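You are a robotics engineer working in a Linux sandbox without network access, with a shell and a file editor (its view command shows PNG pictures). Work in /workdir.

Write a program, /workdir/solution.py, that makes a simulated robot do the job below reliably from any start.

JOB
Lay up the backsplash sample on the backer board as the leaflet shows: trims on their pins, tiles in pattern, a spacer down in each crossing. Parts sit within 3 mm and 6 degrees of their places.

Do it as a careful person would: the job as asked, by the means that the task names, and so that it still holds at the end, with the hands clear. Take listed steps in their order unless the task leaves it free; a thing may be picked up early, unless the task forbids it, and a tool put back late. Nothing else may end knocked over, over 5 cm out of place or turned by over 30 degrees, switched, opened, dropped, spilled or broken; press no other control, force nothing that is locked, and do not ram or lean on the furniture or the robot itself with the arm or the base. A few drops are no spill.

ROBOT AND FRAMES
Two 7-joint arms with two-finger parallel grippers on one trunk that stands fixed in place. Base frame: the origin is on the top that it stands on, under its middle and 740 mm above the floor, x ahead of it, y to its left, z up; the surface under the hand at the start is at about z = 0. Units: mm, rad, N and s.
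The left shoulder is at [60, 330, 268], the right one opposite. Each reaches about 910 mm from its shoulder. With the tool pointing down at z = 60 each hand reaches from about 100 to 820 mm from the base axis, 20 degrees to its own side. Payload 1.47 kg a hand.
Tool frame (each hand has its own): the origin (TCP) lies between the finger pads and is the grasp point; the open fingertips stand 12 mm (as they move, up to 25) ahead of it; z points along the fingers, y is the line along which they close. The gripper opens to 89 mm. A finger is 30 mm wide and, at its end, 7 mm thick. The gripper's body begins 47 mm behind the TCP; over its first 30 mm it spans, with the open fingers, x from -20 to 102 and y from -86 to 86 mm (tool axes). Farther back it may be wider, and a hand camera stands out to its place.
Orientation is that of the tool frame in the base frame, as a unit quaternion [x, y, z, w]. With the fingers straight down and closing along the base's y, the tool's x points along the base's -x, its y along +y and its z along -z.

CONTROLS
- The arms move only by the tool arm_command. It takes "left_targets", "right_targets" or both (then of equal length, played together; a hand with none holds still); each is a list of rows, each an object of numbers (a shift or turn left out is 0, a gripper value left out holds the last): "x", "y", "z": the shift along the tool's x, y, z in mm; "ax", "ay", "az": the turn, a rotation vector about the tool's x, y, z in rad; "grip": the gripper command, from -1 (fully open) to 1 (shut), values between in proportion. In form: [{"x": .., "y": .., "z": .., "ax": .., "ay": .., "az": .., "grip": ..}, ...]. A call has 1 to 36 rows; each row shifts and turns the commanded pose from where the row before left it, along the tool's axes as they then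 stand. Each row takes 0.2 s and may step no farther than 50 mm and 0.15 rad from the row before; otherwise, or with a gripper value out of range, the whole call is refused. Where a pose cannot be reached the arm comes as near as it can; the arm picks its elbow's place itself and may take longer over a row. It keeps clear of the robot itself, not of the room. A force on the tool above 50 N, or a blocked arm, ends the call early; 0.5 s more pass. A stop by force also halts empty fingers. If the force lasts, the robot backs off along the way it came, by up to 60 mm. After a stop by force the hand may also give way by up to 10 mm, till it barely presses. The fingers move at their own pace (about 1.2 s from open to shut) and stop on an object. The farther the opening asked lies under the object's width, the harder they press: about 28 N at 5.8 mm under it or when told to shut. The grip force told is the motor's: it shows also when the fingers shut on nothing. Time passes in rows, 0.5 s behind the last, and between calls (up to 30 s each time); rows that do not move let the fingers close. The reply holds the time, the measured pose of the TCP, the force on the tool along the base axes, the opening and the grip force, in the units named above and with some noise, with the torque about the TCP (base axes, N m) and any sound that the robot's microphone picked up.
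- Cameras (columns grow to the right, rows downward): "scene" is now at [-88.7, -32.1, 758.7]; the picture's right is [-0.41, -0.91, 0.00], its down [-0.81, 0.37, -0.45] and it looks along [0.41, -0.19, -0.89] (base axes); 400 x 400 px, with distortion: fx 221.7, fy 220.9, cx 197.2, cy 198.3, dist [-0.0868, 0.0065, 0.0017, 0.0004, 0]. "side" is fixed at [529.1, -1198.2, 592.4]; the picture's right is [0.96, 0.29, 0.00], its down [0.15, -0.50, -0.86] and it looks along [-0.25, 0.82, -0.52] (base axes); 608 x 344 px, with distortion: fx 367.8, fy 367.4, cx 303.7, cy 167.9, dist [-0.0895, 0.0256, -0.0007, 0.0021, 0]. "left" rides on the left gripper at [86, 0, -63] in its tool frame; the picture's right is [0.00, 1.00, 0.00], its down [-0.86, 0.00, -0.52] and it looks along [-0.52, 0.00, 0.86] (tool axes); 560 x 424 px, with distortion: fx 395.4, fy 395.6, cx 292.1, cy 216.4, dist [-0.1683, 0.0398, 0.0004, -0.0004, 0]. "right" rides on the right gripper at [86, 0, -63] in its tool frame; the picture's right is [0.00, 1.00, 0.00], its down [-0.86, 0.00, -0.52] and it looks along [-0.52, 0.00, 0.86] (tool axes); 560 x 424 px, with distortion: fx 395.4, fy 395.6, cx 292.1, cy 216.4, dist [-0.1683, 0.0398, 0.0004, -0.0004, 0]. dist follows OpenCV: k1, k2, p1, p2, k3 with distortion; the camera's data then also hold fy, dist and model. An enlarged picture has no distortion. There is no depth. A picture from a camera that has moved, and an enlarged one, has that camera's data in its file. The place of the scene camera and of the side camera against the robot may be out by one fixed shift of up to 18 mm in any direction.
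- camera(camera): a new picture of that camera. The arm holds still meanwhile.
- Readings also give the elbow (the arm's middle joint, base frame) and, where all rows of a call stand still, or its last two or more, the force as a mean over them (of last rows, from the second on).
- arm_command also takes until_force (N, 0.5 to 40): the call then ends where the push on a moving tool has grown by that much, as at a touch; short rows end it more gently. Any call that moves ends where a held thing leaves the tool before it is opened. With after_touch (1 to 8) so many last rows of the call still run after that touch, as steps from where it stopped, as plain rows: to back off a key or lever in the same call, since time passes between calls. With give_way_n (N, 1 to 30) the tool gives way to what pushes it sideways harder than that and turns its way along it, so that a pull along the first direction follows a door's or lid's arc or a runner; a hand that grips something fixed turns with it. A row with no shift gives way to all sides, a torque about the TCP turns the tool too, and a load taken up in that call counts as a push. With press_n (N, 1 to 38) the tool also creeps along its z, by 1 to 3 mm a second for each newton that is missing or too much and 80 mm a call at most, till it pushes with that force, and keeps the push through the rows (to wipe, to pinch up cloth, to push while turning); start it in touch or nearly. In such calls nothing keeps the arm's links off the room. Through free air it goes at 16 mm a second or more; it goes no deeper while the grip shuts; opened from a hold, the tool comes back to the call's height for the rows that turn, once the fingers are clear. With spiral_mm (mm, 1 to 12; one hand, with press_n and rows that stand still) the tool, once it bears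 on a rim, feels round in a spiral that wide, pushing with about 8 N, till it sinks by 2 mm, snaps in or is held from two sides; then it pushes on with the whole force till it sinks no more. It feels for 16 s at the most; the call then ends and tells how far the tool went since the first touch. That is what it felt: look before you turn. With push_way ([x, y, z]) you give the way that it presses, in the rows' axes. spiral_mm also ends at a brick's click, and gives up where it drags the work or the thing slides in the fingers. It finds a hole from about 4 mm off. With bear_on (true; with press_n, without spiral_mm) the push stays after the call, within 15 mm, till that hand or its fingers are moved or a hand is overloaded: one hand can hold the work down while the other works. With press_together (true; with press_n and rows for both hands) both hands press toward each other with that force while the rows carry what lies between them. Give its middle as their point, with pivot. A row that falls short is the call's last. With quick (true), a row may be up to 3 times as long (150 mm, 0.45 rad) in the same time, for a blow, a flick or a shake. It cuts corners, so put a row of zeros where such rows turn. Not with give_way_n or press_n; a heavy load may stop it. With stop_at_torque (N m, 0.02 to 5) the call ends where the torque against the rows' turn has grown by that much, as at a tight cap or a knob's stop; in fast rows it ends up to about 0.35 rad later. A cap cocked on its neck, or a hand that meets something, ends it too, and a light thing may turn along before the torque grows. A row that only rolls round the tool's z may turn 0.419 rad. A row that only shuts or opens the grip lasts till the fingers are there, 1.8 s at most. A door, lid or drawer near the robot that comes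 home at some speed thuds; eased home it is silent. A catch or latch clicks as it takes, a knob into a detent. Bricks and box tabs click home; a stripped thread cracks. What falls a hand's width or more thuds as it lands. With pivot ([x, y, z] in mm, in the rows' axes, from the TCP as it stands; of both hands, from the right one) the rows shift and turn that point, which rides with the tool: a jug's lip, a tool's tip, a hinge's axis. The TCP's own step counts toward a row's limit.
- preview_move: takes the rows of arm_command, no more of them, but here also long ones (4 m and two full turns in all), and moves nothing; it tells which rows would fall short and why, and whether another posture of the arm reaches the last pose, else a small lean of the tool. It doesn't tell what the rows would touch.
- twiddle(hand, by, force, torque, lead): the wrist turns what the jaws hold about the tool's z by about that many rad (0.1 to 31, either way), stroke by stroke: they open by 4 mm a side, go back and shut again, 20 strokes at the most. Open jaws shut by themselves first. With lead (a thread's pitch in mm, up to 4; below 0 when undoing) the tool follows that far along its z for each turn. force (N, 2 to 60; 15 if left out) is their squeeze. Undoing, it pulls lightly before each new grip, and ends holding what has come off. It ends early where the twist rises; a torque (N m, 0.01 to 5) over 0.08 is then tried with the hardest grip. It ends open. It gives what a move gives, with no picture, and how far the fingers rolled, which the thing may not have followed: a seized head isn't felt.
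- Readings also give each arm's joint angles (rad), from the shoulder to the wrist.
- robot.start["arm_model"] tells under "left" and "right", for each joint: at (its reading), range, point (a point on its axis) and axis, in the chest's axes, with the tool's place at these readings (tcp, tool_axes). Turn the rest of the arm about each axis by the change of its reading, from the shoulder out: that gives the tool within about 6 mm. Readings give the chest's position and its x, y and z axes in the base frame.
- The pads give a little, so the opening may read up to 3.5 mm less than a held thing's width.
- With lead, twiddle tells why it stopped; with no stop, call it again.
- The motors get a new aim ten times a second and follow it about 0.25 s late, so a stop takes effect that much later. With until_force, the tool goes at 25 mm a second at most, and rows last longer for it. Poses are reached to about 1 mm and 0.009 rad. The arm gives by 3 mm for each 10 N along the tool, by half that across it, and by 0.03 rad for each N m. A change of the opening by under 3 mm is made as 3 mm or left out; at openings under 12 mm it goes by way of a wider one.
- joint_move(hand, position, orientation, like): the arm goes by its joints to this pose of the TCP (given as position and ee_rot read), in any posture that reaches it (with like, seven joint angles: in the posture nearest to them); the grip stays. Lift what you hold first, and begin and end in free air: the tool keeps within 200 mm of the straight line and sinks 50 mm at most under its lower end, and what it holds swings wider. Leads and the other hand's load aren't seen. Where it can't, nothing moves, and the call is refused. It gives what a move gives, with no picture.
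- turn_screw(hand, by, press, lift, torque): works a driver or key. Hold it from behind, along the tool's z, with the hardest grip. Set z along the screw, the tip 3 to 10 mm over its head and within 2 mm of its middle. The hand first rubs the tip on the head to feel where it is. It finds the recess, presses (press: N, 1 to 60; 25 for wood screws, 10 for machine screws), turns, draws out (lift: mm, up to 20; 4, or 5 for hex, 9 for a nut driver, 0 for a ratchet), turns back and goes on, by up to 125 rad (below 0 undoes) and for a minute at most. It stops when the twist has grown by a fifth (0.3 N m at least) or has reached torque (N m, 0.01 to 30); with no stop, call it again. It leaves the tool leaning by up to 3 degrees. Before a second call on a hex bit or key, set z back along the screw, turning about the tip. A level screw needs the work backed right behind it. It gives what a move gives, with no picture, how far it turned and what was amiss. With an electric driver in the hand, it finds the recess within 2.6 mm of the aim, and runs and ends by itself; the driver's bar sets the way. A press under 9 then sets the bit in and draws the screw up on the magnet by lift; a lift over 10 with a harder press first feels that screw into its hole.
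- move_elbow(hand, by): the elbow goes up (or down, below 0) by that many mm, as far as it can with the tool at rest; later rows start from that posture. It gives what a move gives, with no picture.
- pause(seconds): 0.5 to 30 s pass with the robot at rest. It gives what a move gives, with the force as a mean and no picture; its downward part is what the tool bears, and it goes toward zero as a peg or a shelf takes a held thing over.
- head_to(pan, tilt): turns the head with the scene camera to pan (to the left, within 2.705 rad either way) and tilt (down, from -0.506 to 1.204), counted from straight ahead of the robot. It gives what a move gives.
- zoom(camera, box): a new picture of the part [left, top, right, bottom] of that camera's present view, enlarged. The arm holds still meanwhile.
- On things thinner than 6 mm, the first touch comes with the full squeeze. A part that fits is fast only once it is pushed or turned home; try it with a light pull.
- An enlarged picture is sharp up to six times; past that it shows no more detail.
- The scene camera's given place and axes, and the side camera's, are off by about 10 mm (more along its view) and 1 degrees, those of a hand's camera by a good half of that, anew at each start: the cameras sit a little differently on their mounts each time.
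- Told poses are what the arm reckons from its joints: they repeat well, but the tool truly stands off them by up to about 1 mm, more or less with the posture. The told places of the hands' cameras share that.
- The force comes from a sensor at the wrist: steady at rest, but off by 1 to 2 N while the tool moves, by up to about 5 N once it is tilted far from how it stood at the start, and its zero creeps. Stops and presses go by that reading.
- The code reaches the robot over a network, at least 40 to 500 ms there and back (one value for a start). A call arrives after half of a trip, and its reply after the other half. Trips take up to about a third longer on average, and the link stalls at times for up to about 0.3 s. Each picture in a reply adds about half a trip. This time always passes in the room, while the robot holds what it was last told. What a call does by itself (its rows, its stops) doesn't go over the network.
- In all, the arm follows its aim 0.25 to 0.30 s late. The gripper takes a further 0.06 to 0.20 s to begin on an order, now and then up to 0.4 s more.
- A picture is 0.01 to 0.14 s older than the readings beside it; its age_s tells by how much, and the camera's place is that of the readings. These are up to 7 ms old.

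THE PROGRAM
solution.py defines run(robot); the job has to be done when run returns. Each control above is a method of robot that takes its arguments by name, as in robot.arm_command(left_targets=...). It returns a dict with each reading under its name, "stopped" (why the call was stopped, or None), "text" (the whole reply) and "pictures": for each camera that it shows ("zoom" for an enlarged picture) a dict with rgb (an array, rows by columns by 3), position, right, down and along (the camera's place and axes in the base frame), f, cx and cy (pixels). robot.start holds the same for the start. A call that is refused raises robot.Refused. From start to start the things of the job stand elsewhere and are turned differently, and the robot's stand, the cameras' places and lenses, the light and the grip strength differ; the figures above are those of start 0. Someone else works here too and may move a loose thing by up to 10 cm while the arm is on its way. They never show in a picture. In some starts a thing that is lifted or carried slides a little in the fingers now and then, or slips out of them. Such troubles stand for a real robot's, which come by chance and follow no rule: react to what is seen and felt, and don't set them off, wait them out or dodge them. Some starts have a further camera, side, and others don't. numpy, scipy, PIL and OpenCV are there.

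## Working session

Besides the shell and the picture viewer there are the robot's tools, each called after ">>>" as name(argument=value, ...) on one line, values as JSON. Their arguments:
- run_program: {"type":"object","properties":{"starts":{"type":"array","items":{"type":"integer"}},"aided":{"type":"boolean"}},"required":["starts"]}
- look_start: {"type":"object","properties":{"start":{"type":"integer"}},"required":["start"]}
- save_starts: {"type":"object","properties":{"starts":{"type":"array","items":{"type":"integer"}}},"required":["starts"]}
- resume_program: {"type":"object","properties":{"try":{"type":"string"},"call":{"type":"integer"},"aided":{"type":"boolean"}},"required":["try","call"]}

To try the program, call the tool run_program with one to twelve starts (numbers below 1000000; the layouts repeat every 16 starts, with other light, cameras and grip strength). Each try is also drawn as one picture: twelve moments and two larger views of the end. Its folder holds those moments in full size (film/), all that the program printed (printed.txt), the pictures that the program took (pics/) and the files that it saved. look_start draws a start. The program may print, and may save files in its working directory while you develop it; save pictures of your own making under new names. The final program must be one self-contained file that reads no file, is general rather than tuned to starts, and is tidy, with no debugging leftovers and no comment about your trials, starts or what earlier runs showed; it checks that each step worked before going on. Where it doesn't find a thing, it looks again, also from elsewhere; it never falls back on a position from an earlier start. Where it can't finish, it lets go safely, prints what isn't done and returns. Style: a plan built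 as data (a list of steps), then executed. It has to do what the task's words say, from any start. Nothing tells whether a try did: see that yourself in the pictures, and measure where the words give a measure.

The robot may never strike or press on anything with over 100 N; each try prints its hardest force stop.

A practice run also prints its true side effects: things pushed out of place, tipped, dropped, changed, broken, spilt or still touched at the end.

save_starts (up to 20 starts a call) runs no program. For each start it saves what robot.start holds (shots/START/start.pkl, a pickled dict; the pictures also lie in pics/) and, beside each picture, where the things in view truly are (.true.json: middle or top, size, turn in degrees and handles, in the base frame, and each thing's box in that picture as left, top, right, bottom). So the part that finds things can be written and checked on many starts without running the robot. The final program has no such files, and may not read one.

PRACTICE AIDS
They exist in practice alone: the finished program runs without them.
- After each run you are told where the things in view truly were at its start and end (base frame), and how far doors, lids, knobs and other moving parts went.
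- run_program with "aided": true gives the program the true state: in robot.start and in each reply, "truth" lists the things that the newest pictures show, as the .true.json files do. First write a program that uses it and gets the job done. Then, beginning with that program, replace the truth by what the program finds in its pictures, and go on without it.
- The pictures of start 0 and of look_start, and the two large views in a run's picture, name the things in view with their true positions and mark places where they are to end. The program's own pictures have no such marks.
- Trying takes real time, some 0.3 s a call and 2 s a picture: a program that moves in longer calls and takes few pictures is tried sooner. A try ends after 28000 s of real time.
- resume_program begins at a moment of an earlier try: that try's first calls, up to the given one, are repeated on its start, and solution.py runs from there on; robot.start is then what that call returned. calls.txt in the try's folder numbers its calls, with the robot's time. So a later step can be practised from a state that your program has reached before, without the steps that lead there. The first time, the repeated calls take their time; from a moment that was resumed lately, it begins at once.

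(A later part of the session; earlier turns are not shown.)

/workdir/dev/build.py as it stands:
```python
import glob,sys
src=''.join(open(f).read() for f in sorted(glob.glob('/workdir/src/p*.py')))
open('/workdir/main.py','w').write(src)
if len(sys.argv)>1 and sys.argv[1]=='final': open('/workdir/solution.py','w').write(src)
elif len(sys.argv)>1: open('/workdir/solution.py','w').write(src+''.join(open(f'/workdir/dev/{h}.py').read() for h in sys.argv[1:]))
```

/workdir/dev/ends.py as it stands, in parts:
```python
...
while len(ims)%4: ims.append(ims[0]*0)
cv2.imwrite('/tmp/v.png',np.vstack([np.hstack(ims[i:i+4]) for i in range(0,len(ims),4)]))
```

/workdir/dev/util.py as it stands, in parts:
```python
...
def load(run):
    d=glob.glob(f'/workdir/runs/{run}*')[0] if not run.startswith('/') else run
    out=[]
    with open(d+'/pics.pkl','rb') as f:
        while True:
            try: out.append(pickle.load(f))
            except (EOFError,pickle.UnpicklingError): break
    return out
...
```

```bash
cd /workdir && cat > dev/events.py <<'E'
"""events.py prefix : reconstruct picks and recoveries of clean runs from the camera poses"""
import sys,glob,json,numpy as np
for d in sorted(glob.glob(f'/workdir/runs/{sys.argv[1]}_*')):
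    calls={int(l.split()[0]):l.split()[3] for l in open(d+'/calls.txt') if l[0].isdigit()}
    seq=[]
    for f in sorted(glob.glob(d+'/pics/*.json'),key=lambda p:int(p.split('/')[-1].split('_')[0])):
        n=int(f.split('/')[-1].split('_')[0])
        if n==0: continue
        j=json.load(open(f)); al,dn=np.array(j['along']),np.array(j['down'])
        x=-0.86*dn-0.52*al; z=-0.52*dn+0.86*al
        tcp=np.array(j['position'])-86*x+63*z
        seq.append((n,f.split('_')[-1][0],tcp))
    print(d.split('/')[-1],' '.join(f"{n}{s}:{t[2]:.0f}" for n,s,t in seq if n>100 and t[2]>150))
E
python3 dev/events.py 039 | cut -c1-420
```

```text
039_start600 574r:170 576r:171 578r:170 580r:170 703r:171 705r:171 707r:170
039_start601 565r:171 567r:171 569r:171 571r:171 696r:171 698r:171 700r:171
039_start602 141r:201 144r:171 180r:201 182r:171 184r:171 186r:171 643l:170 646l:170 648l:170 800r:171 802r:171 804r:171 827r:170 829r:170 831r:170
039_start603 126r:170 558r:200 560r:170 562r:170 564r:170 566r:171 602r:170 604r:170 606r:170 609r:170 733r:171 735r:171 737r:171 740r:171
039_start604 681l:166 684l:166 831r:171 833r:171 835r:170
039_start605 301r:201 303r:170 305r:171 634r:171 636r:170 768r:173 770r:171 772r:171
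039_start606 598l:170 600l:171 732r:171 734r:171
039_start607 229l:170 238r:171 632r:171 634r:171 636r:170 762r:171 764r:170 766r:171
039_start608 215l:201 220l:170 222l:170 227l:170 236r:171 291l:200 293l:170 295l:170 300l:170 308r:171 458r:201 460r:171 462r:171 468r:201 470r:171 472r:171 479r:201 481r:171 483r:171 489r:201 491r:171 493r:170 723r:171 725r:170 727r:170 729r:170 869r:171 872r:171 874r:170 876r:171
039_start609 627l:171 629l:170 631l:170 763r:172 765r:171 767r:171
039_start610 109r:202 113r:170 488r:170 490r:171 555r:201 557r:170 559r:171 803l:170 805l:170 807l:169 949l:171 951l:171 953l:170
039_start611 584l:171 586l:170 588l:170 716r:171 718r:171 720r:171
```

```bash
cd /workdir && cat > dev/before.py <<'E'
"""before.py prefix start:n[:k] ... : the k pictures up to picture n of each run, one row each"""
import sys,glob,cv2,numpy as np
rows=[]
for a in sys.argv[2:]:
    s,n,*k=a.split(':'); k=int(k[0]) if k else 5
    fs=sorted(glob.glob(f'/workdir/runs/{sys.argv[1]}_start{s}/pics/*.png'),key=lambda p:int(p.split('/')[-1].split('_')[0]))
    fs=[f for f in fs if int(f.split('/')[-1].split('_')[0])<=int(n)][-k:]
    ims=[]
    for f in fs:
        im=cv2.resize(cv2.imread(f),(384,290)); cv2.putText(im,s+' '+f.split('/')[-1][:-4],(5,20),0,0.6,(0,255,255),2); ims.append(im)
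    rows.append(np.hstack(ims))
cv2.imwrite('/tmp/v.png',np.vstack(rows))
E
python3 dev/before.py 039 608:215 608:291 608:458 608:479 608:500
```

```text
(no output)
```

View /tmp/v.png

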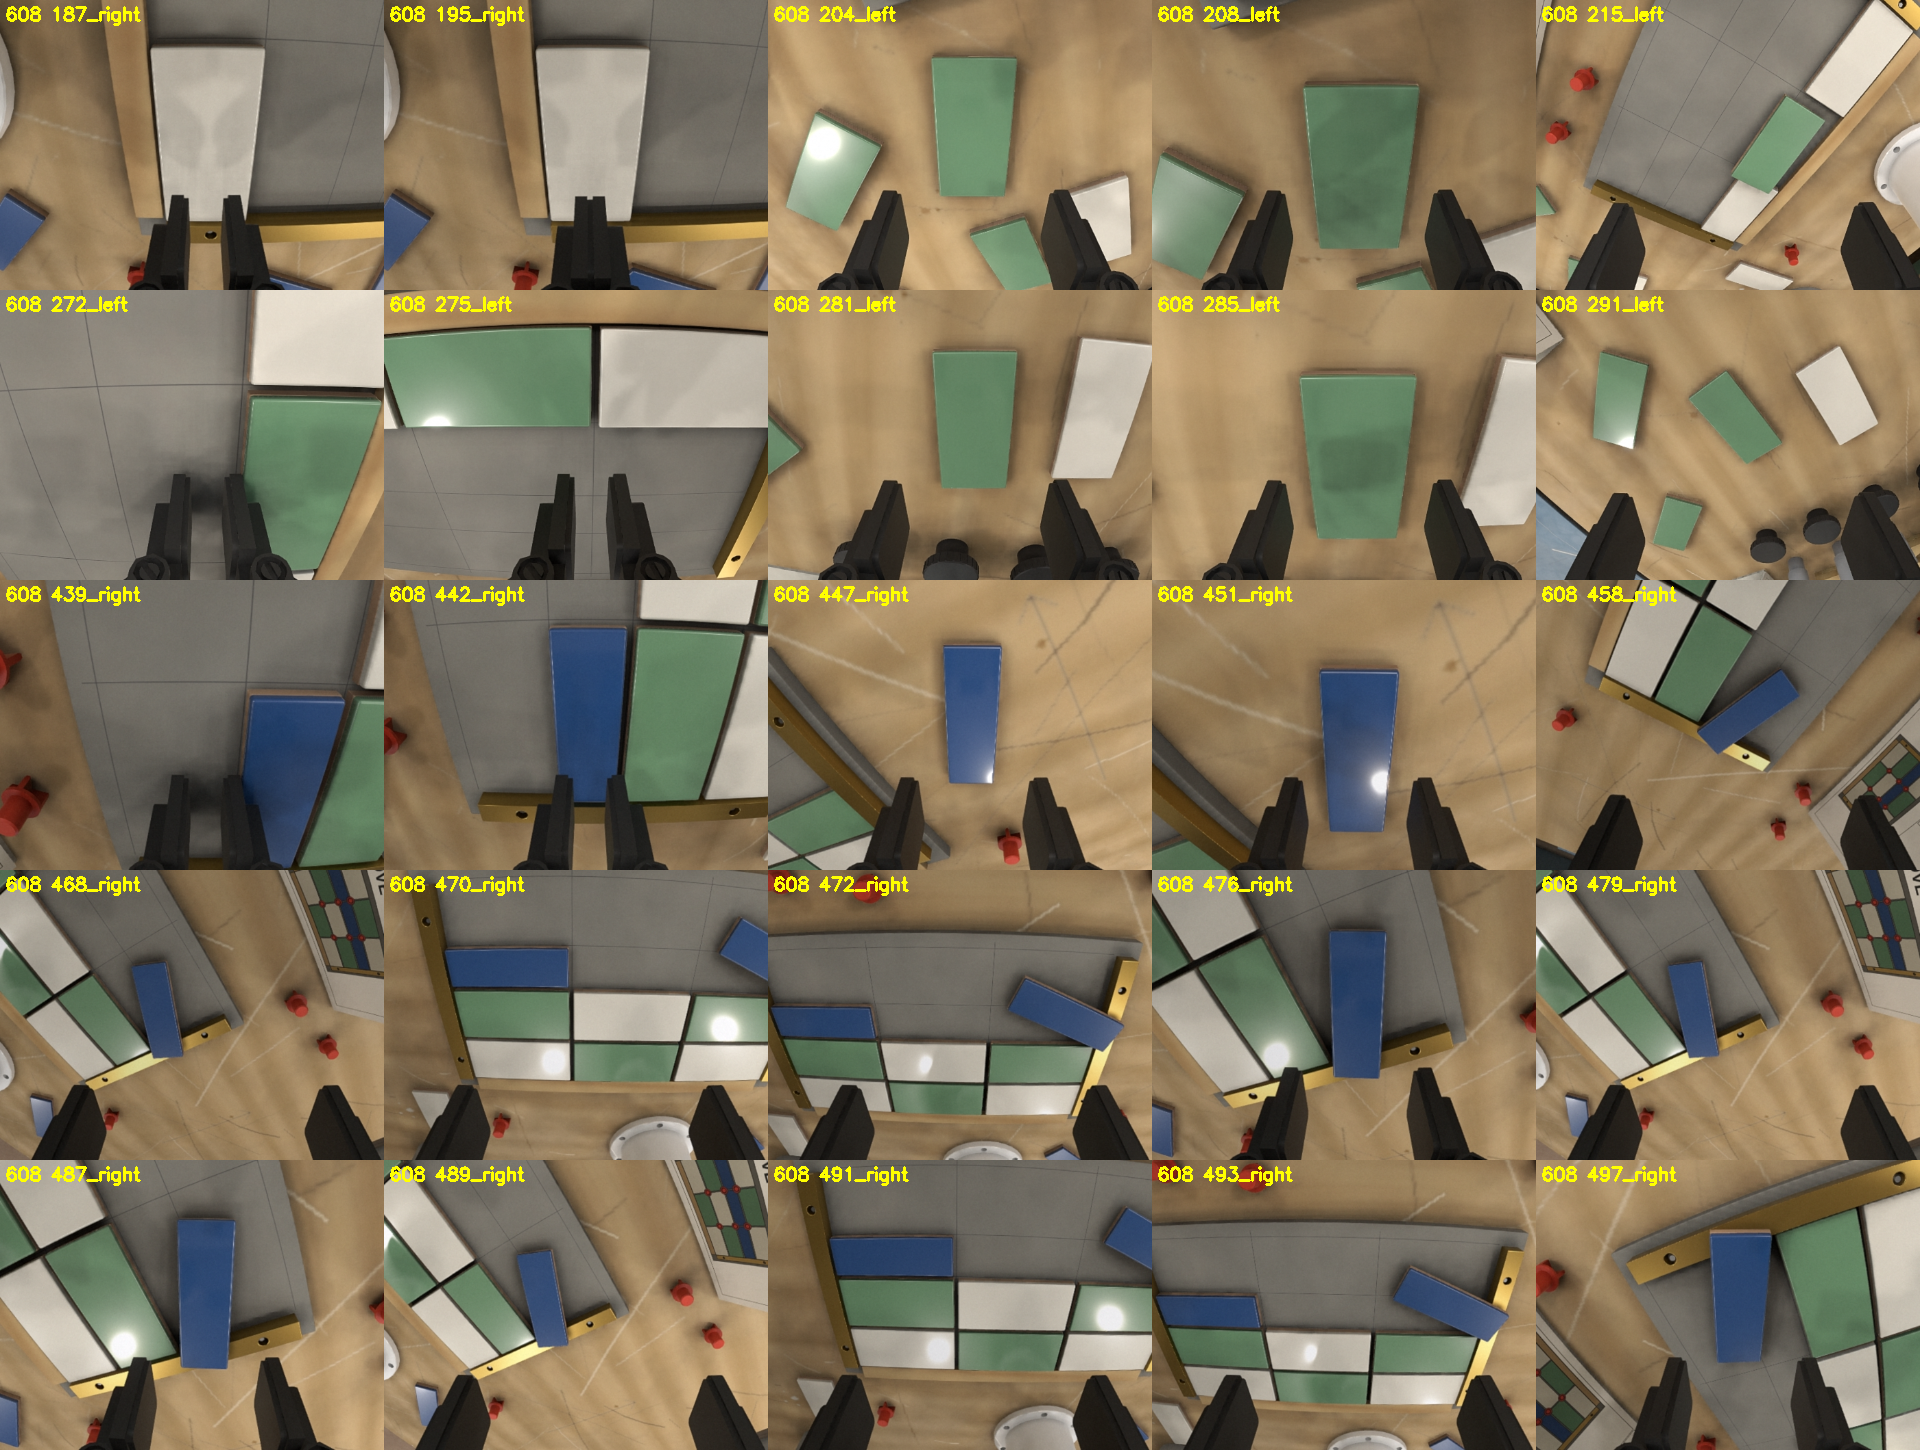

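```bash
cd /workdir && python3 dev/before.py 039 602:141:4 602:180:4 603:126:4 603:558:4 605:301:4 && cp /tmp/v.png /tmp/v1.png && python3 dev/before.py 039 607:229:4 610:109:4 610:488:4 610:555:4 602:827:4
```

```text
(no output)
```

View /tmp/v1.png

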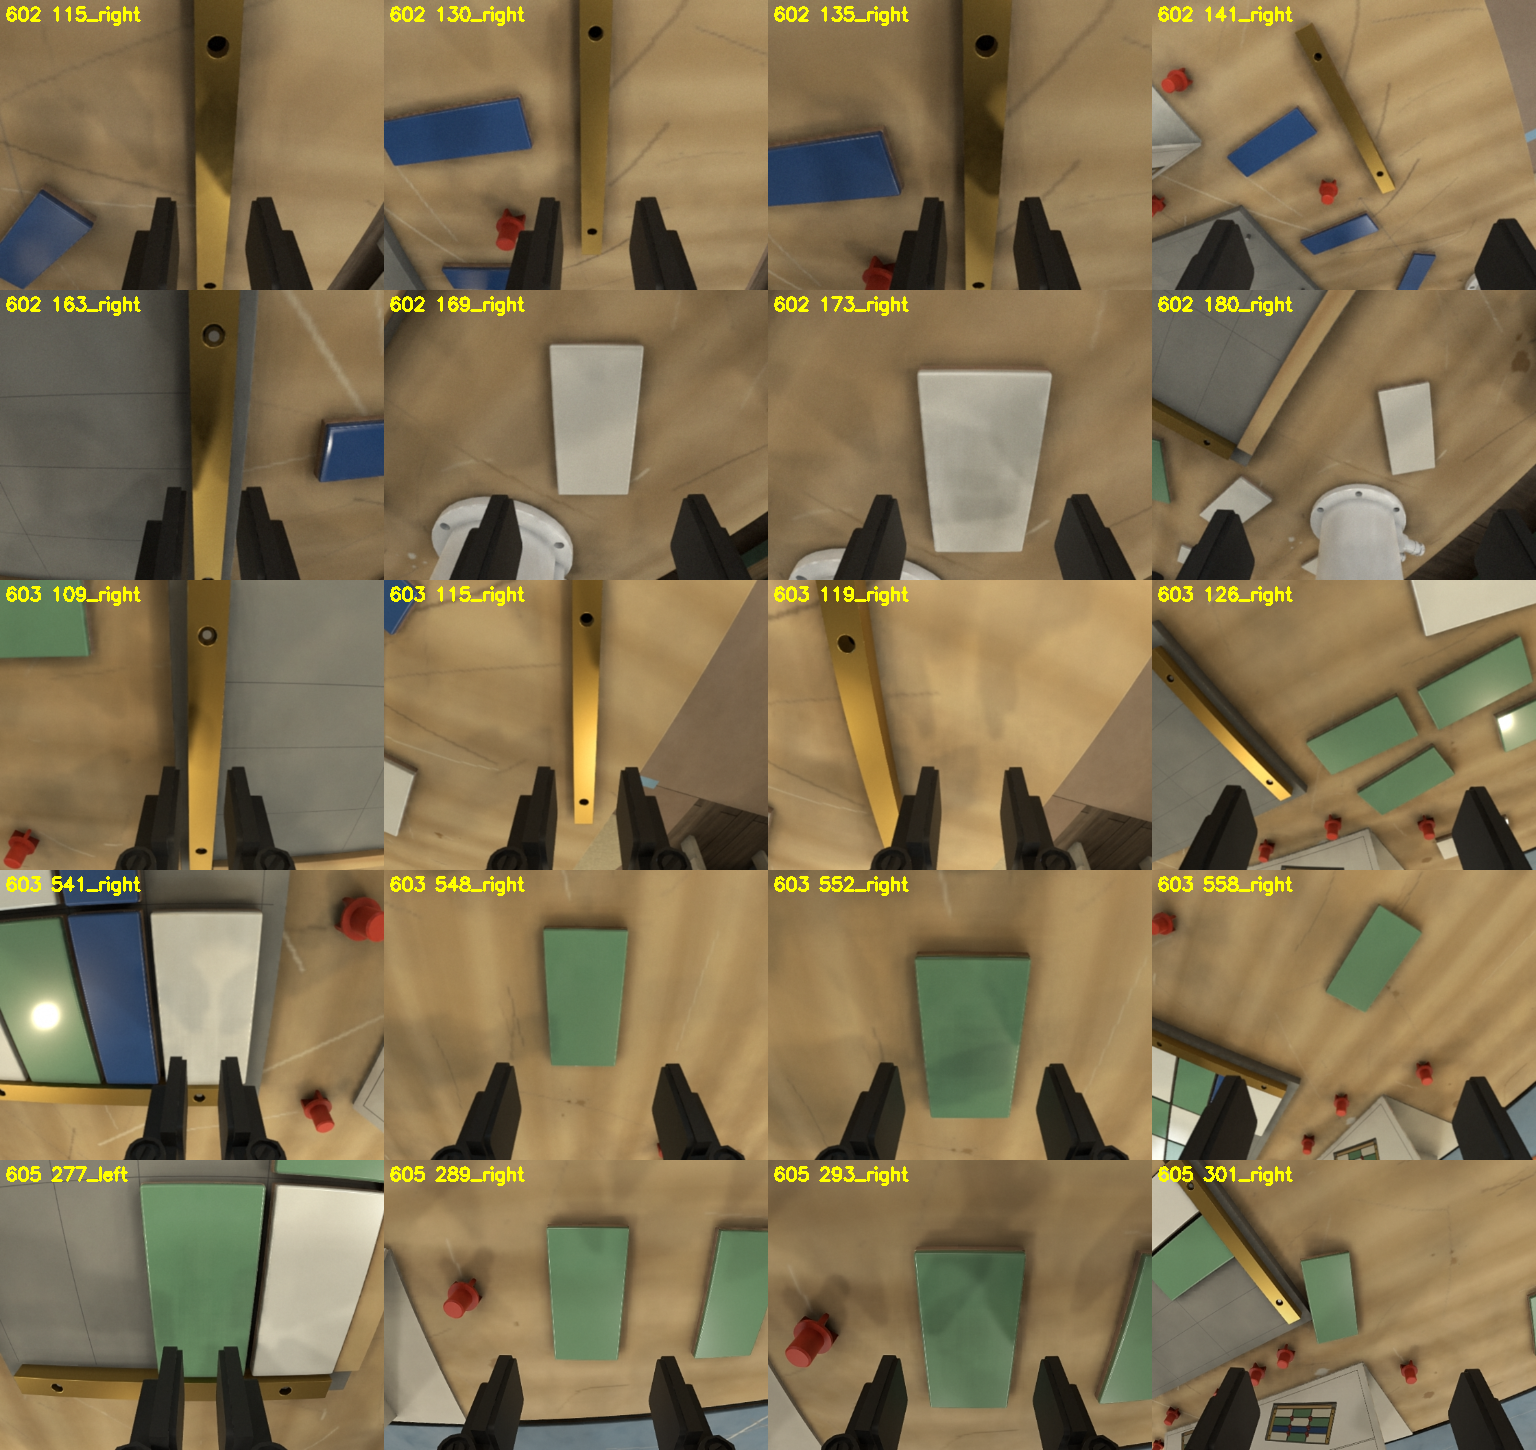

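View /tmp/v.png

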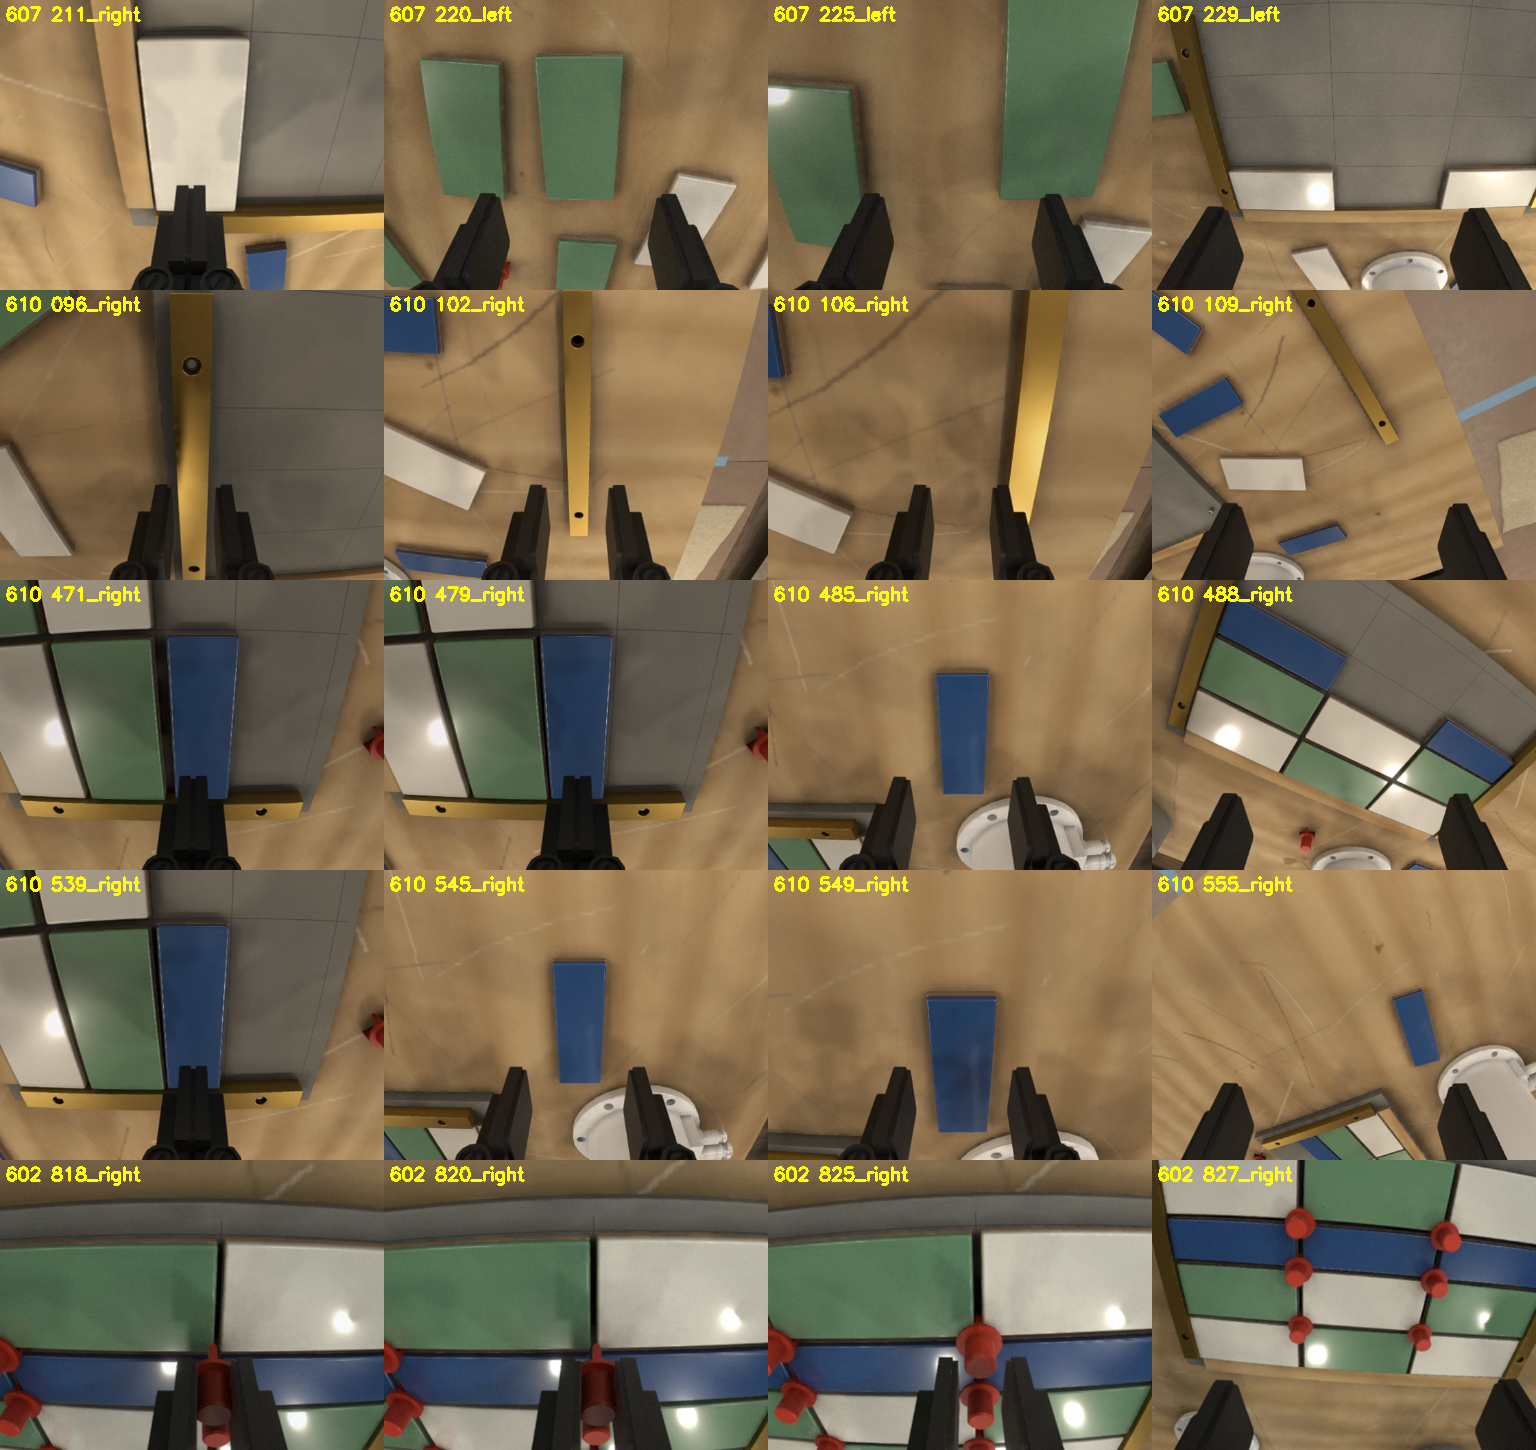

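```bash
cd /workdir && python3 dev/build.py hook job && cat dev/hook.py | head -120 && cat dev/job.py && cat dev/note_eval.py
```

```text
# ---- development hooks (not part of the final program)
import pickle as _pickle, time as _time, traceback as _tb, functools as _ft
np.set_printoptions(precision=2, suppress=True, linewidth=220)
_LOG = open('log.txt', 'w', buffering=1)
_S = dict(t=0, n=0, job=None, calls=0)
def _log(*a):
    print(f"[{_S['t']:6.1f} c{_S['calls']}]", *a, file=_LOG)
def _p(T):
    if T is None: return 'None'
    u = np.degrees(untwist(inverse(level(T)) @ T @ (FINGERS_DOWN if T[2, 2] < 0 else np.eye(4)))[3:5])
    return f"({T[0,3]:.1f},{T[1,3]:.1f},{T[2,3]:.1f} y{np.degrees(heading(T)):.1f}" + (f" tilt{u[0]:.1f},{u[1]:.1f})" if np.abs(u).max() > 0.45 else ")")
class _Robot:
    def __init__(s, r): s._r = r; s.start = r.start; s.Refused = r.Refused
    def __getattr__(s, name):
        f = getattr(s._r, name)
        def call(**kw):
            _S['calls'] += 1
            try: r = f(**kw)
            except s.Refused as e:
                _log('REFUSED', name, str(e)[:250]); raise
            _S['t'] = r.get('t', _S['t'])
            if name == 'preview_move':
                if 'fall short' in r['text']: _log('PREVIEW', r['text'][:400].replace('\n', ' '))
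            elif name in ('camera', 'zoom'): _S['last'] = r
            else:
                h = kw.get('hand') or ('left' if 'left_targets' in kw else 'right')
                T = frame_of(r[h + '_position'], Rotation.from_quat(r[h + '_ee_rot']).as_matrix().T)
                extra = {k: v for k, v in kw.items() if k in ('until_force', 'press_n', 'spiral_mm')}
                if name == 'joint_move': extra = 'dq %.2f' % np.abs(np.array(kw['like']) - r[h + '_joint angles']).max()
                snd = [l for l in r['text'].split('\n') if any(w in l.lower() for w in ('sound', 'thud', 'click', 'crack', 'heard'))]
                _log('   .', name[:5], h[0], len(kw.get(h + '_targets', [])), _p(T), 'w', r[h + '_width'], 'F', r[h + '_ft_force'], 'q', np.round(r[h + '_joint angles'], 2).tolist(), extra or '', ('STOP ' + str(r['stopped'])) if r['stopped'] else '', snd or '')
            return r
        return call
def _wrap(cls, name, show):
    f = getattr(cls, name)
    @_ft.wraps(f)
    def g(self, *a, **k):
        t = _time.process_time()
        r = f(self, *a, **k)
        try:
            m = show(self, r, *a, **k)
            if m is not None: _log(name, m, '[cpu %.2f]' % (_time.process_time() - t))
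        except Exception as e: _log(name, 'logfail', repr(e))
        return r
    setattr(cls, name, g)
def _save_picture(arm, pic):
    _S['n'] += 1; pic.n = _S['n']; j = _S['job']
    shot = dict(_S['last']['pictures'][arm.side]); ok, png = cv2.imencode('.png', shot.pop('rgb'))
    state = dict(n=pic.n, t=_S['t'], side=arm.side, shot=shot, png=png, tool=arm.tool, opening=arm.opening, mount=arm.mount, grey=arm.grey, armboard=arm.board, angles=arm.angles,
                 board=j.board, leaflet=j.leaflet, loose=[(p.kind.name, p.at, p.seen_from) for p in j.loose], laid={s.name: a for s, a in j.laid.items()}, truth=_S['last'].get('truth'), worktop=j.worktop and j.worktop.points)
    with open('pics.pkl', 'ab') as f: _pickle.dump(state, f)
    return f"#{pic.n} {arm.side}"
_wrap(Arm, 'picture', _save_picture)
_wrap(Bench, 'spot_board', lambda s, r, pic: f"#{pic.n} {_p(r[0])} {r[1]:.2f}")
_wrap(Bench, 'fit_board', lambda s, r, pic, guess, *a, **k: f"#{pic.n} hits {r.hits}/{r.match.in_view} pin{r.pinning} d {untwist(inverse(pic.tool) @ r.at @ inverse(guess) @ pic.tool) * (1, 1, 1, 57.3, 57.3, 57.3)}")
_wrap(Bench, 'calibrate', lambda s, r, arm, views: f"{arm.side} {untwist(arm.mount) * (1, 1, 1, 57.3, 57.3, 57.3)} board {_p(arm.board)} res {[round(float(np.median(np.abs(p.errors(m, arm.board)))), 2) for p, m in views]}")
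_wrap(Bench, 'find_leaflet', lambda s, r, arm, pics: _p(inverse(s.board) @ s.leaflet))
_wrap(Bench, 'note', lambda s, r, pic, w=None: (f'wanted {_p(w.at)} ' if w else '') + f"#{pic.n} " + ' '.join(f"{k.name[:5]}:{sum(p.kind is k for p in s.loose)}" for k in KINDS))
_wrap(Bench, 'survey', lambda s, r: '\n' + '\n'.join(f"        {p.kind.name} {_p(p.at)} from {p.seen_from:.0f}" for p in s.loose))
_wrap(Mover, 'enter', lambda s, r, routes: f"{len(routes)} routes -> " + (f"{r.arm.side} cost {r.cost:.1f} " + ' '.join(_p(t) for t in r.stops) if r else 'NONE'))
_wrap(Mover, 'travel', lambda s, r, arm, q, goal: None if r else f"FAILED {arm.side} {_p(goal)} {q}")
_init = Bench.__init__
def _init2(self, robot):
    _S['job'] = self; _init(self, robot)
Bench.__init__ = _init2
_sb = Setback.__init__
def _sb2(self, *a):
    _sb(self, *a); _log('SETBACK', *a)
Setback.__init__ = _sb2
def _truth(j, kindname=None, near=None):
    t = _S['last'].get('truth')
    if not t or near is None: return ''
    b = [x for x in t if x['name'] != 'backer board']
    if not b: return ''
    x = min(b, key=lambda x: norm(np.array(x['centre'][:2]) - near[:2, 3]))
    return f" TRUE {x['centre']} y{x['yaw']} t{x['tilt']}"
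def _fit(f): return f"{f.hits}/{f.match.in_view} pin{f.pinning}"
_pf = Picture.fit
def _pf2(self, *a, **k):
    r = _pf(self, *a, **k); _S.setdefault('fits', []).append(r); _S['fits'] = _S['fits'][-50:]; return r
Picture.fit = _pf2
def _best(at): return next((_fit(f) for f in _S['fits'][::-1] if f.at is at), _fit(_S['fits'][-1]))
_wrap(Handler, 'in_hand', lambda s, r, pic: f"#{pic.n} hold {_p(s.held.hold)} {_best(r)}")
_wrap(Handler, 'pick_up', lambda s, r, route: f"{route.part.kind.name} {_p(route.part.at)} hold {_p(route.hold)} w {route.arm.opening}" + _truth(s, near=route.part.at))
_wrap(Job, 'line_up', lambda s, r, place: f"goal {_p(r)} from {_p(s.held.arm.tool)}")
_wrap(Arm, 'feel_down', lambda s, r, by, force, **k: f"by {by:.1f} short {r:.1f}")
_wrap(Job, 'gauge', lambda s, r, pic, part, **k: f"#{pic.n} {part.kind.name} {_p(r[0])} {_fit(_S['fits'][-1])}" + _truth(s, near=part.at))
_wrap(Handler, 'move_aside', lambda s, r, *a: f"-> {r}")
_drag = Handler.drag
def _drag2(route):
    _log('drag', route.part.kind.name, (route.stops[2] - route.stops[1])[:2, 3] @ _S['job'].board[:2, :2], _p(route.stops[1])); _drag(route)
Handler.drag = staticmethod(_drag2)
_wrap(Handler, 'drag_clear', lambda s, r, *a: f"-> {r}")
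_wrap(Job, 'lay', lambda s, r, step: f"===== {step.name}: {_p(s.laid[step])} misfit {s.misfit(step, s.laid[step]):.2f}")
_wrap(Job, 'doubtful_steps', lambda s, r: f"DOUBT {[x.name for x in r]}")
_wrap(Bench, 'refind_board', lambda s, r: f"REFOUND {_p(s.board)}")
_wrap(Job, 'finish', lambda s, r, step, *a: f"----- {step.name}")
_wrap(Bench, 'measure', lambda s, r, pic, kind, guess, known: f"ODD #{pic.n} {r.kind.name} {_p(r.at)}" if r and (r.kind.fallen_from or tilt(r.at) > 0.02 or r.at[2, 3] > 1 and not known) else None)
_run = run
def run(robot):
    try: _run(_Robot(robot))
    except Exception: _log(_tb.format_exc()); print(_tb.format_exc()[-600:])
    print(_S['t'], _S['n'], 'cpu %.0f' % _time.process_time(), 'setbacks', open('log.txt').read().count('SETBACK'))
import sys,re; sys.path.insert(0,'/workdir/dev')
from util import *
from multiprocessing import Pool
cv2.setNumThreads(1)
data=pickle.load(open('/tmp/noted.pkl','rb'))
def odd(x): return x['tilt']>2 or min(abs(x['centre'][2]-5),abs(x['centre'][2]-17))>1.5
def one(k):
    s=data[k]; b,pic=restore(s); T=[x for x in s['truth'] if 'tile' in x['name'] or 'trim' in x['name']]
    O=[x for x in T if 'tile' in x['name'] and odd(x)]
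    near=lambda p,x:norm(p.at[:2,3]-x['centre'][:2])
    w=None
    if s['wanted']:
        xy=[float(v) for v in s['wanted'].split(',')[:2]]; w=min(b.loose,key=lambda p:norm(p.at[:2,3]-xy))
    b.loose=[p for p in b.loose if p is w or all(near(p,x)>25 for x in O)]
    before={id(p):p.at for p in b.loose}; t=time.process_time(); out=[]
    try: b.note(pic,w)
    except Setback: out.append(('lostwanted',s['run'],s['n'],w.kind.name))
    t=time.process_time()-t
    for p in b.loose:
        if p.kind.width==14 or (id(p) in before and before[id(p)] is p.at): continue
        c=apply(p.at,(0,0,p.kind.height/2)); x=min(T,key=lambda x:norm(c-x['centre'])) if T else None
        if x is None or norm(c-x['centre'])>25: out.append(('ghost',s['run'],s['n'],p.kind.name,P(inverse(b.board)@p.at),round(np.degrees(tilt(p.at))))); continue
        out.append(('odd' if x in O else 'flat',s['run'],s['n'],round(float(norm(c-x['centre'])),1),round(np.degrees(tilt(p.at))),x['tilt'],round(p.seen_from)))
    for x in O:
        if all(near(p,x)>25 for p in b.loose):
            pts=np.array(x['centre'])+lattice((-40,40),(-40,40),(0,))
            if pic.shows(pts,b.screens()).all(): out.append(('missed',s['run'],s['n'],round(norm(pic.eye-x['centre']))))
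    return out,t
keep=[k for k,s in enumerate(data) if not (s['run']=='204' and s['n']>206 or s['run']=='206' and s['n']>182 or s['run']=='201' and s['n']>240 or s['run']=='207' and s['n']>160)]
if len(sys.argv)>1: keep=[k for k in keep if any('tile' in x['name'] and odd(x) for x in data[k]['truth'])]
with Pool(2) as p: R=p.map(one,keep,8)
out=sum((r[0] for r in R),[]); print('cpu',np.percentile([r[1] for r in R],[50,90,100]))
F=[o for o in out if o[0]=='flat']; print([o[1:] for o in F if o[3]>5]); print('flat',len(F),'err',np.percentile([o[3] for o in F],[50,95,100]),'tilted',[o[1:] for o in F if o[4]>1][:25])
print('odd',' '.join(f"{o[1]}#{o[2]}:e{o[3]},{o[4]}/{o[5]},d{o[6]}" for o in out if o[0]=='odd' and (o[3]>4 or abs(o[4]-o[5])>4)),'of',sum(o[0]=='odd' for o in out))
for k in ('missed','ghost','lostwanted'): L=[o[1:] for o in out if o[0]==k]; print(k,len(L),L[:14])
```

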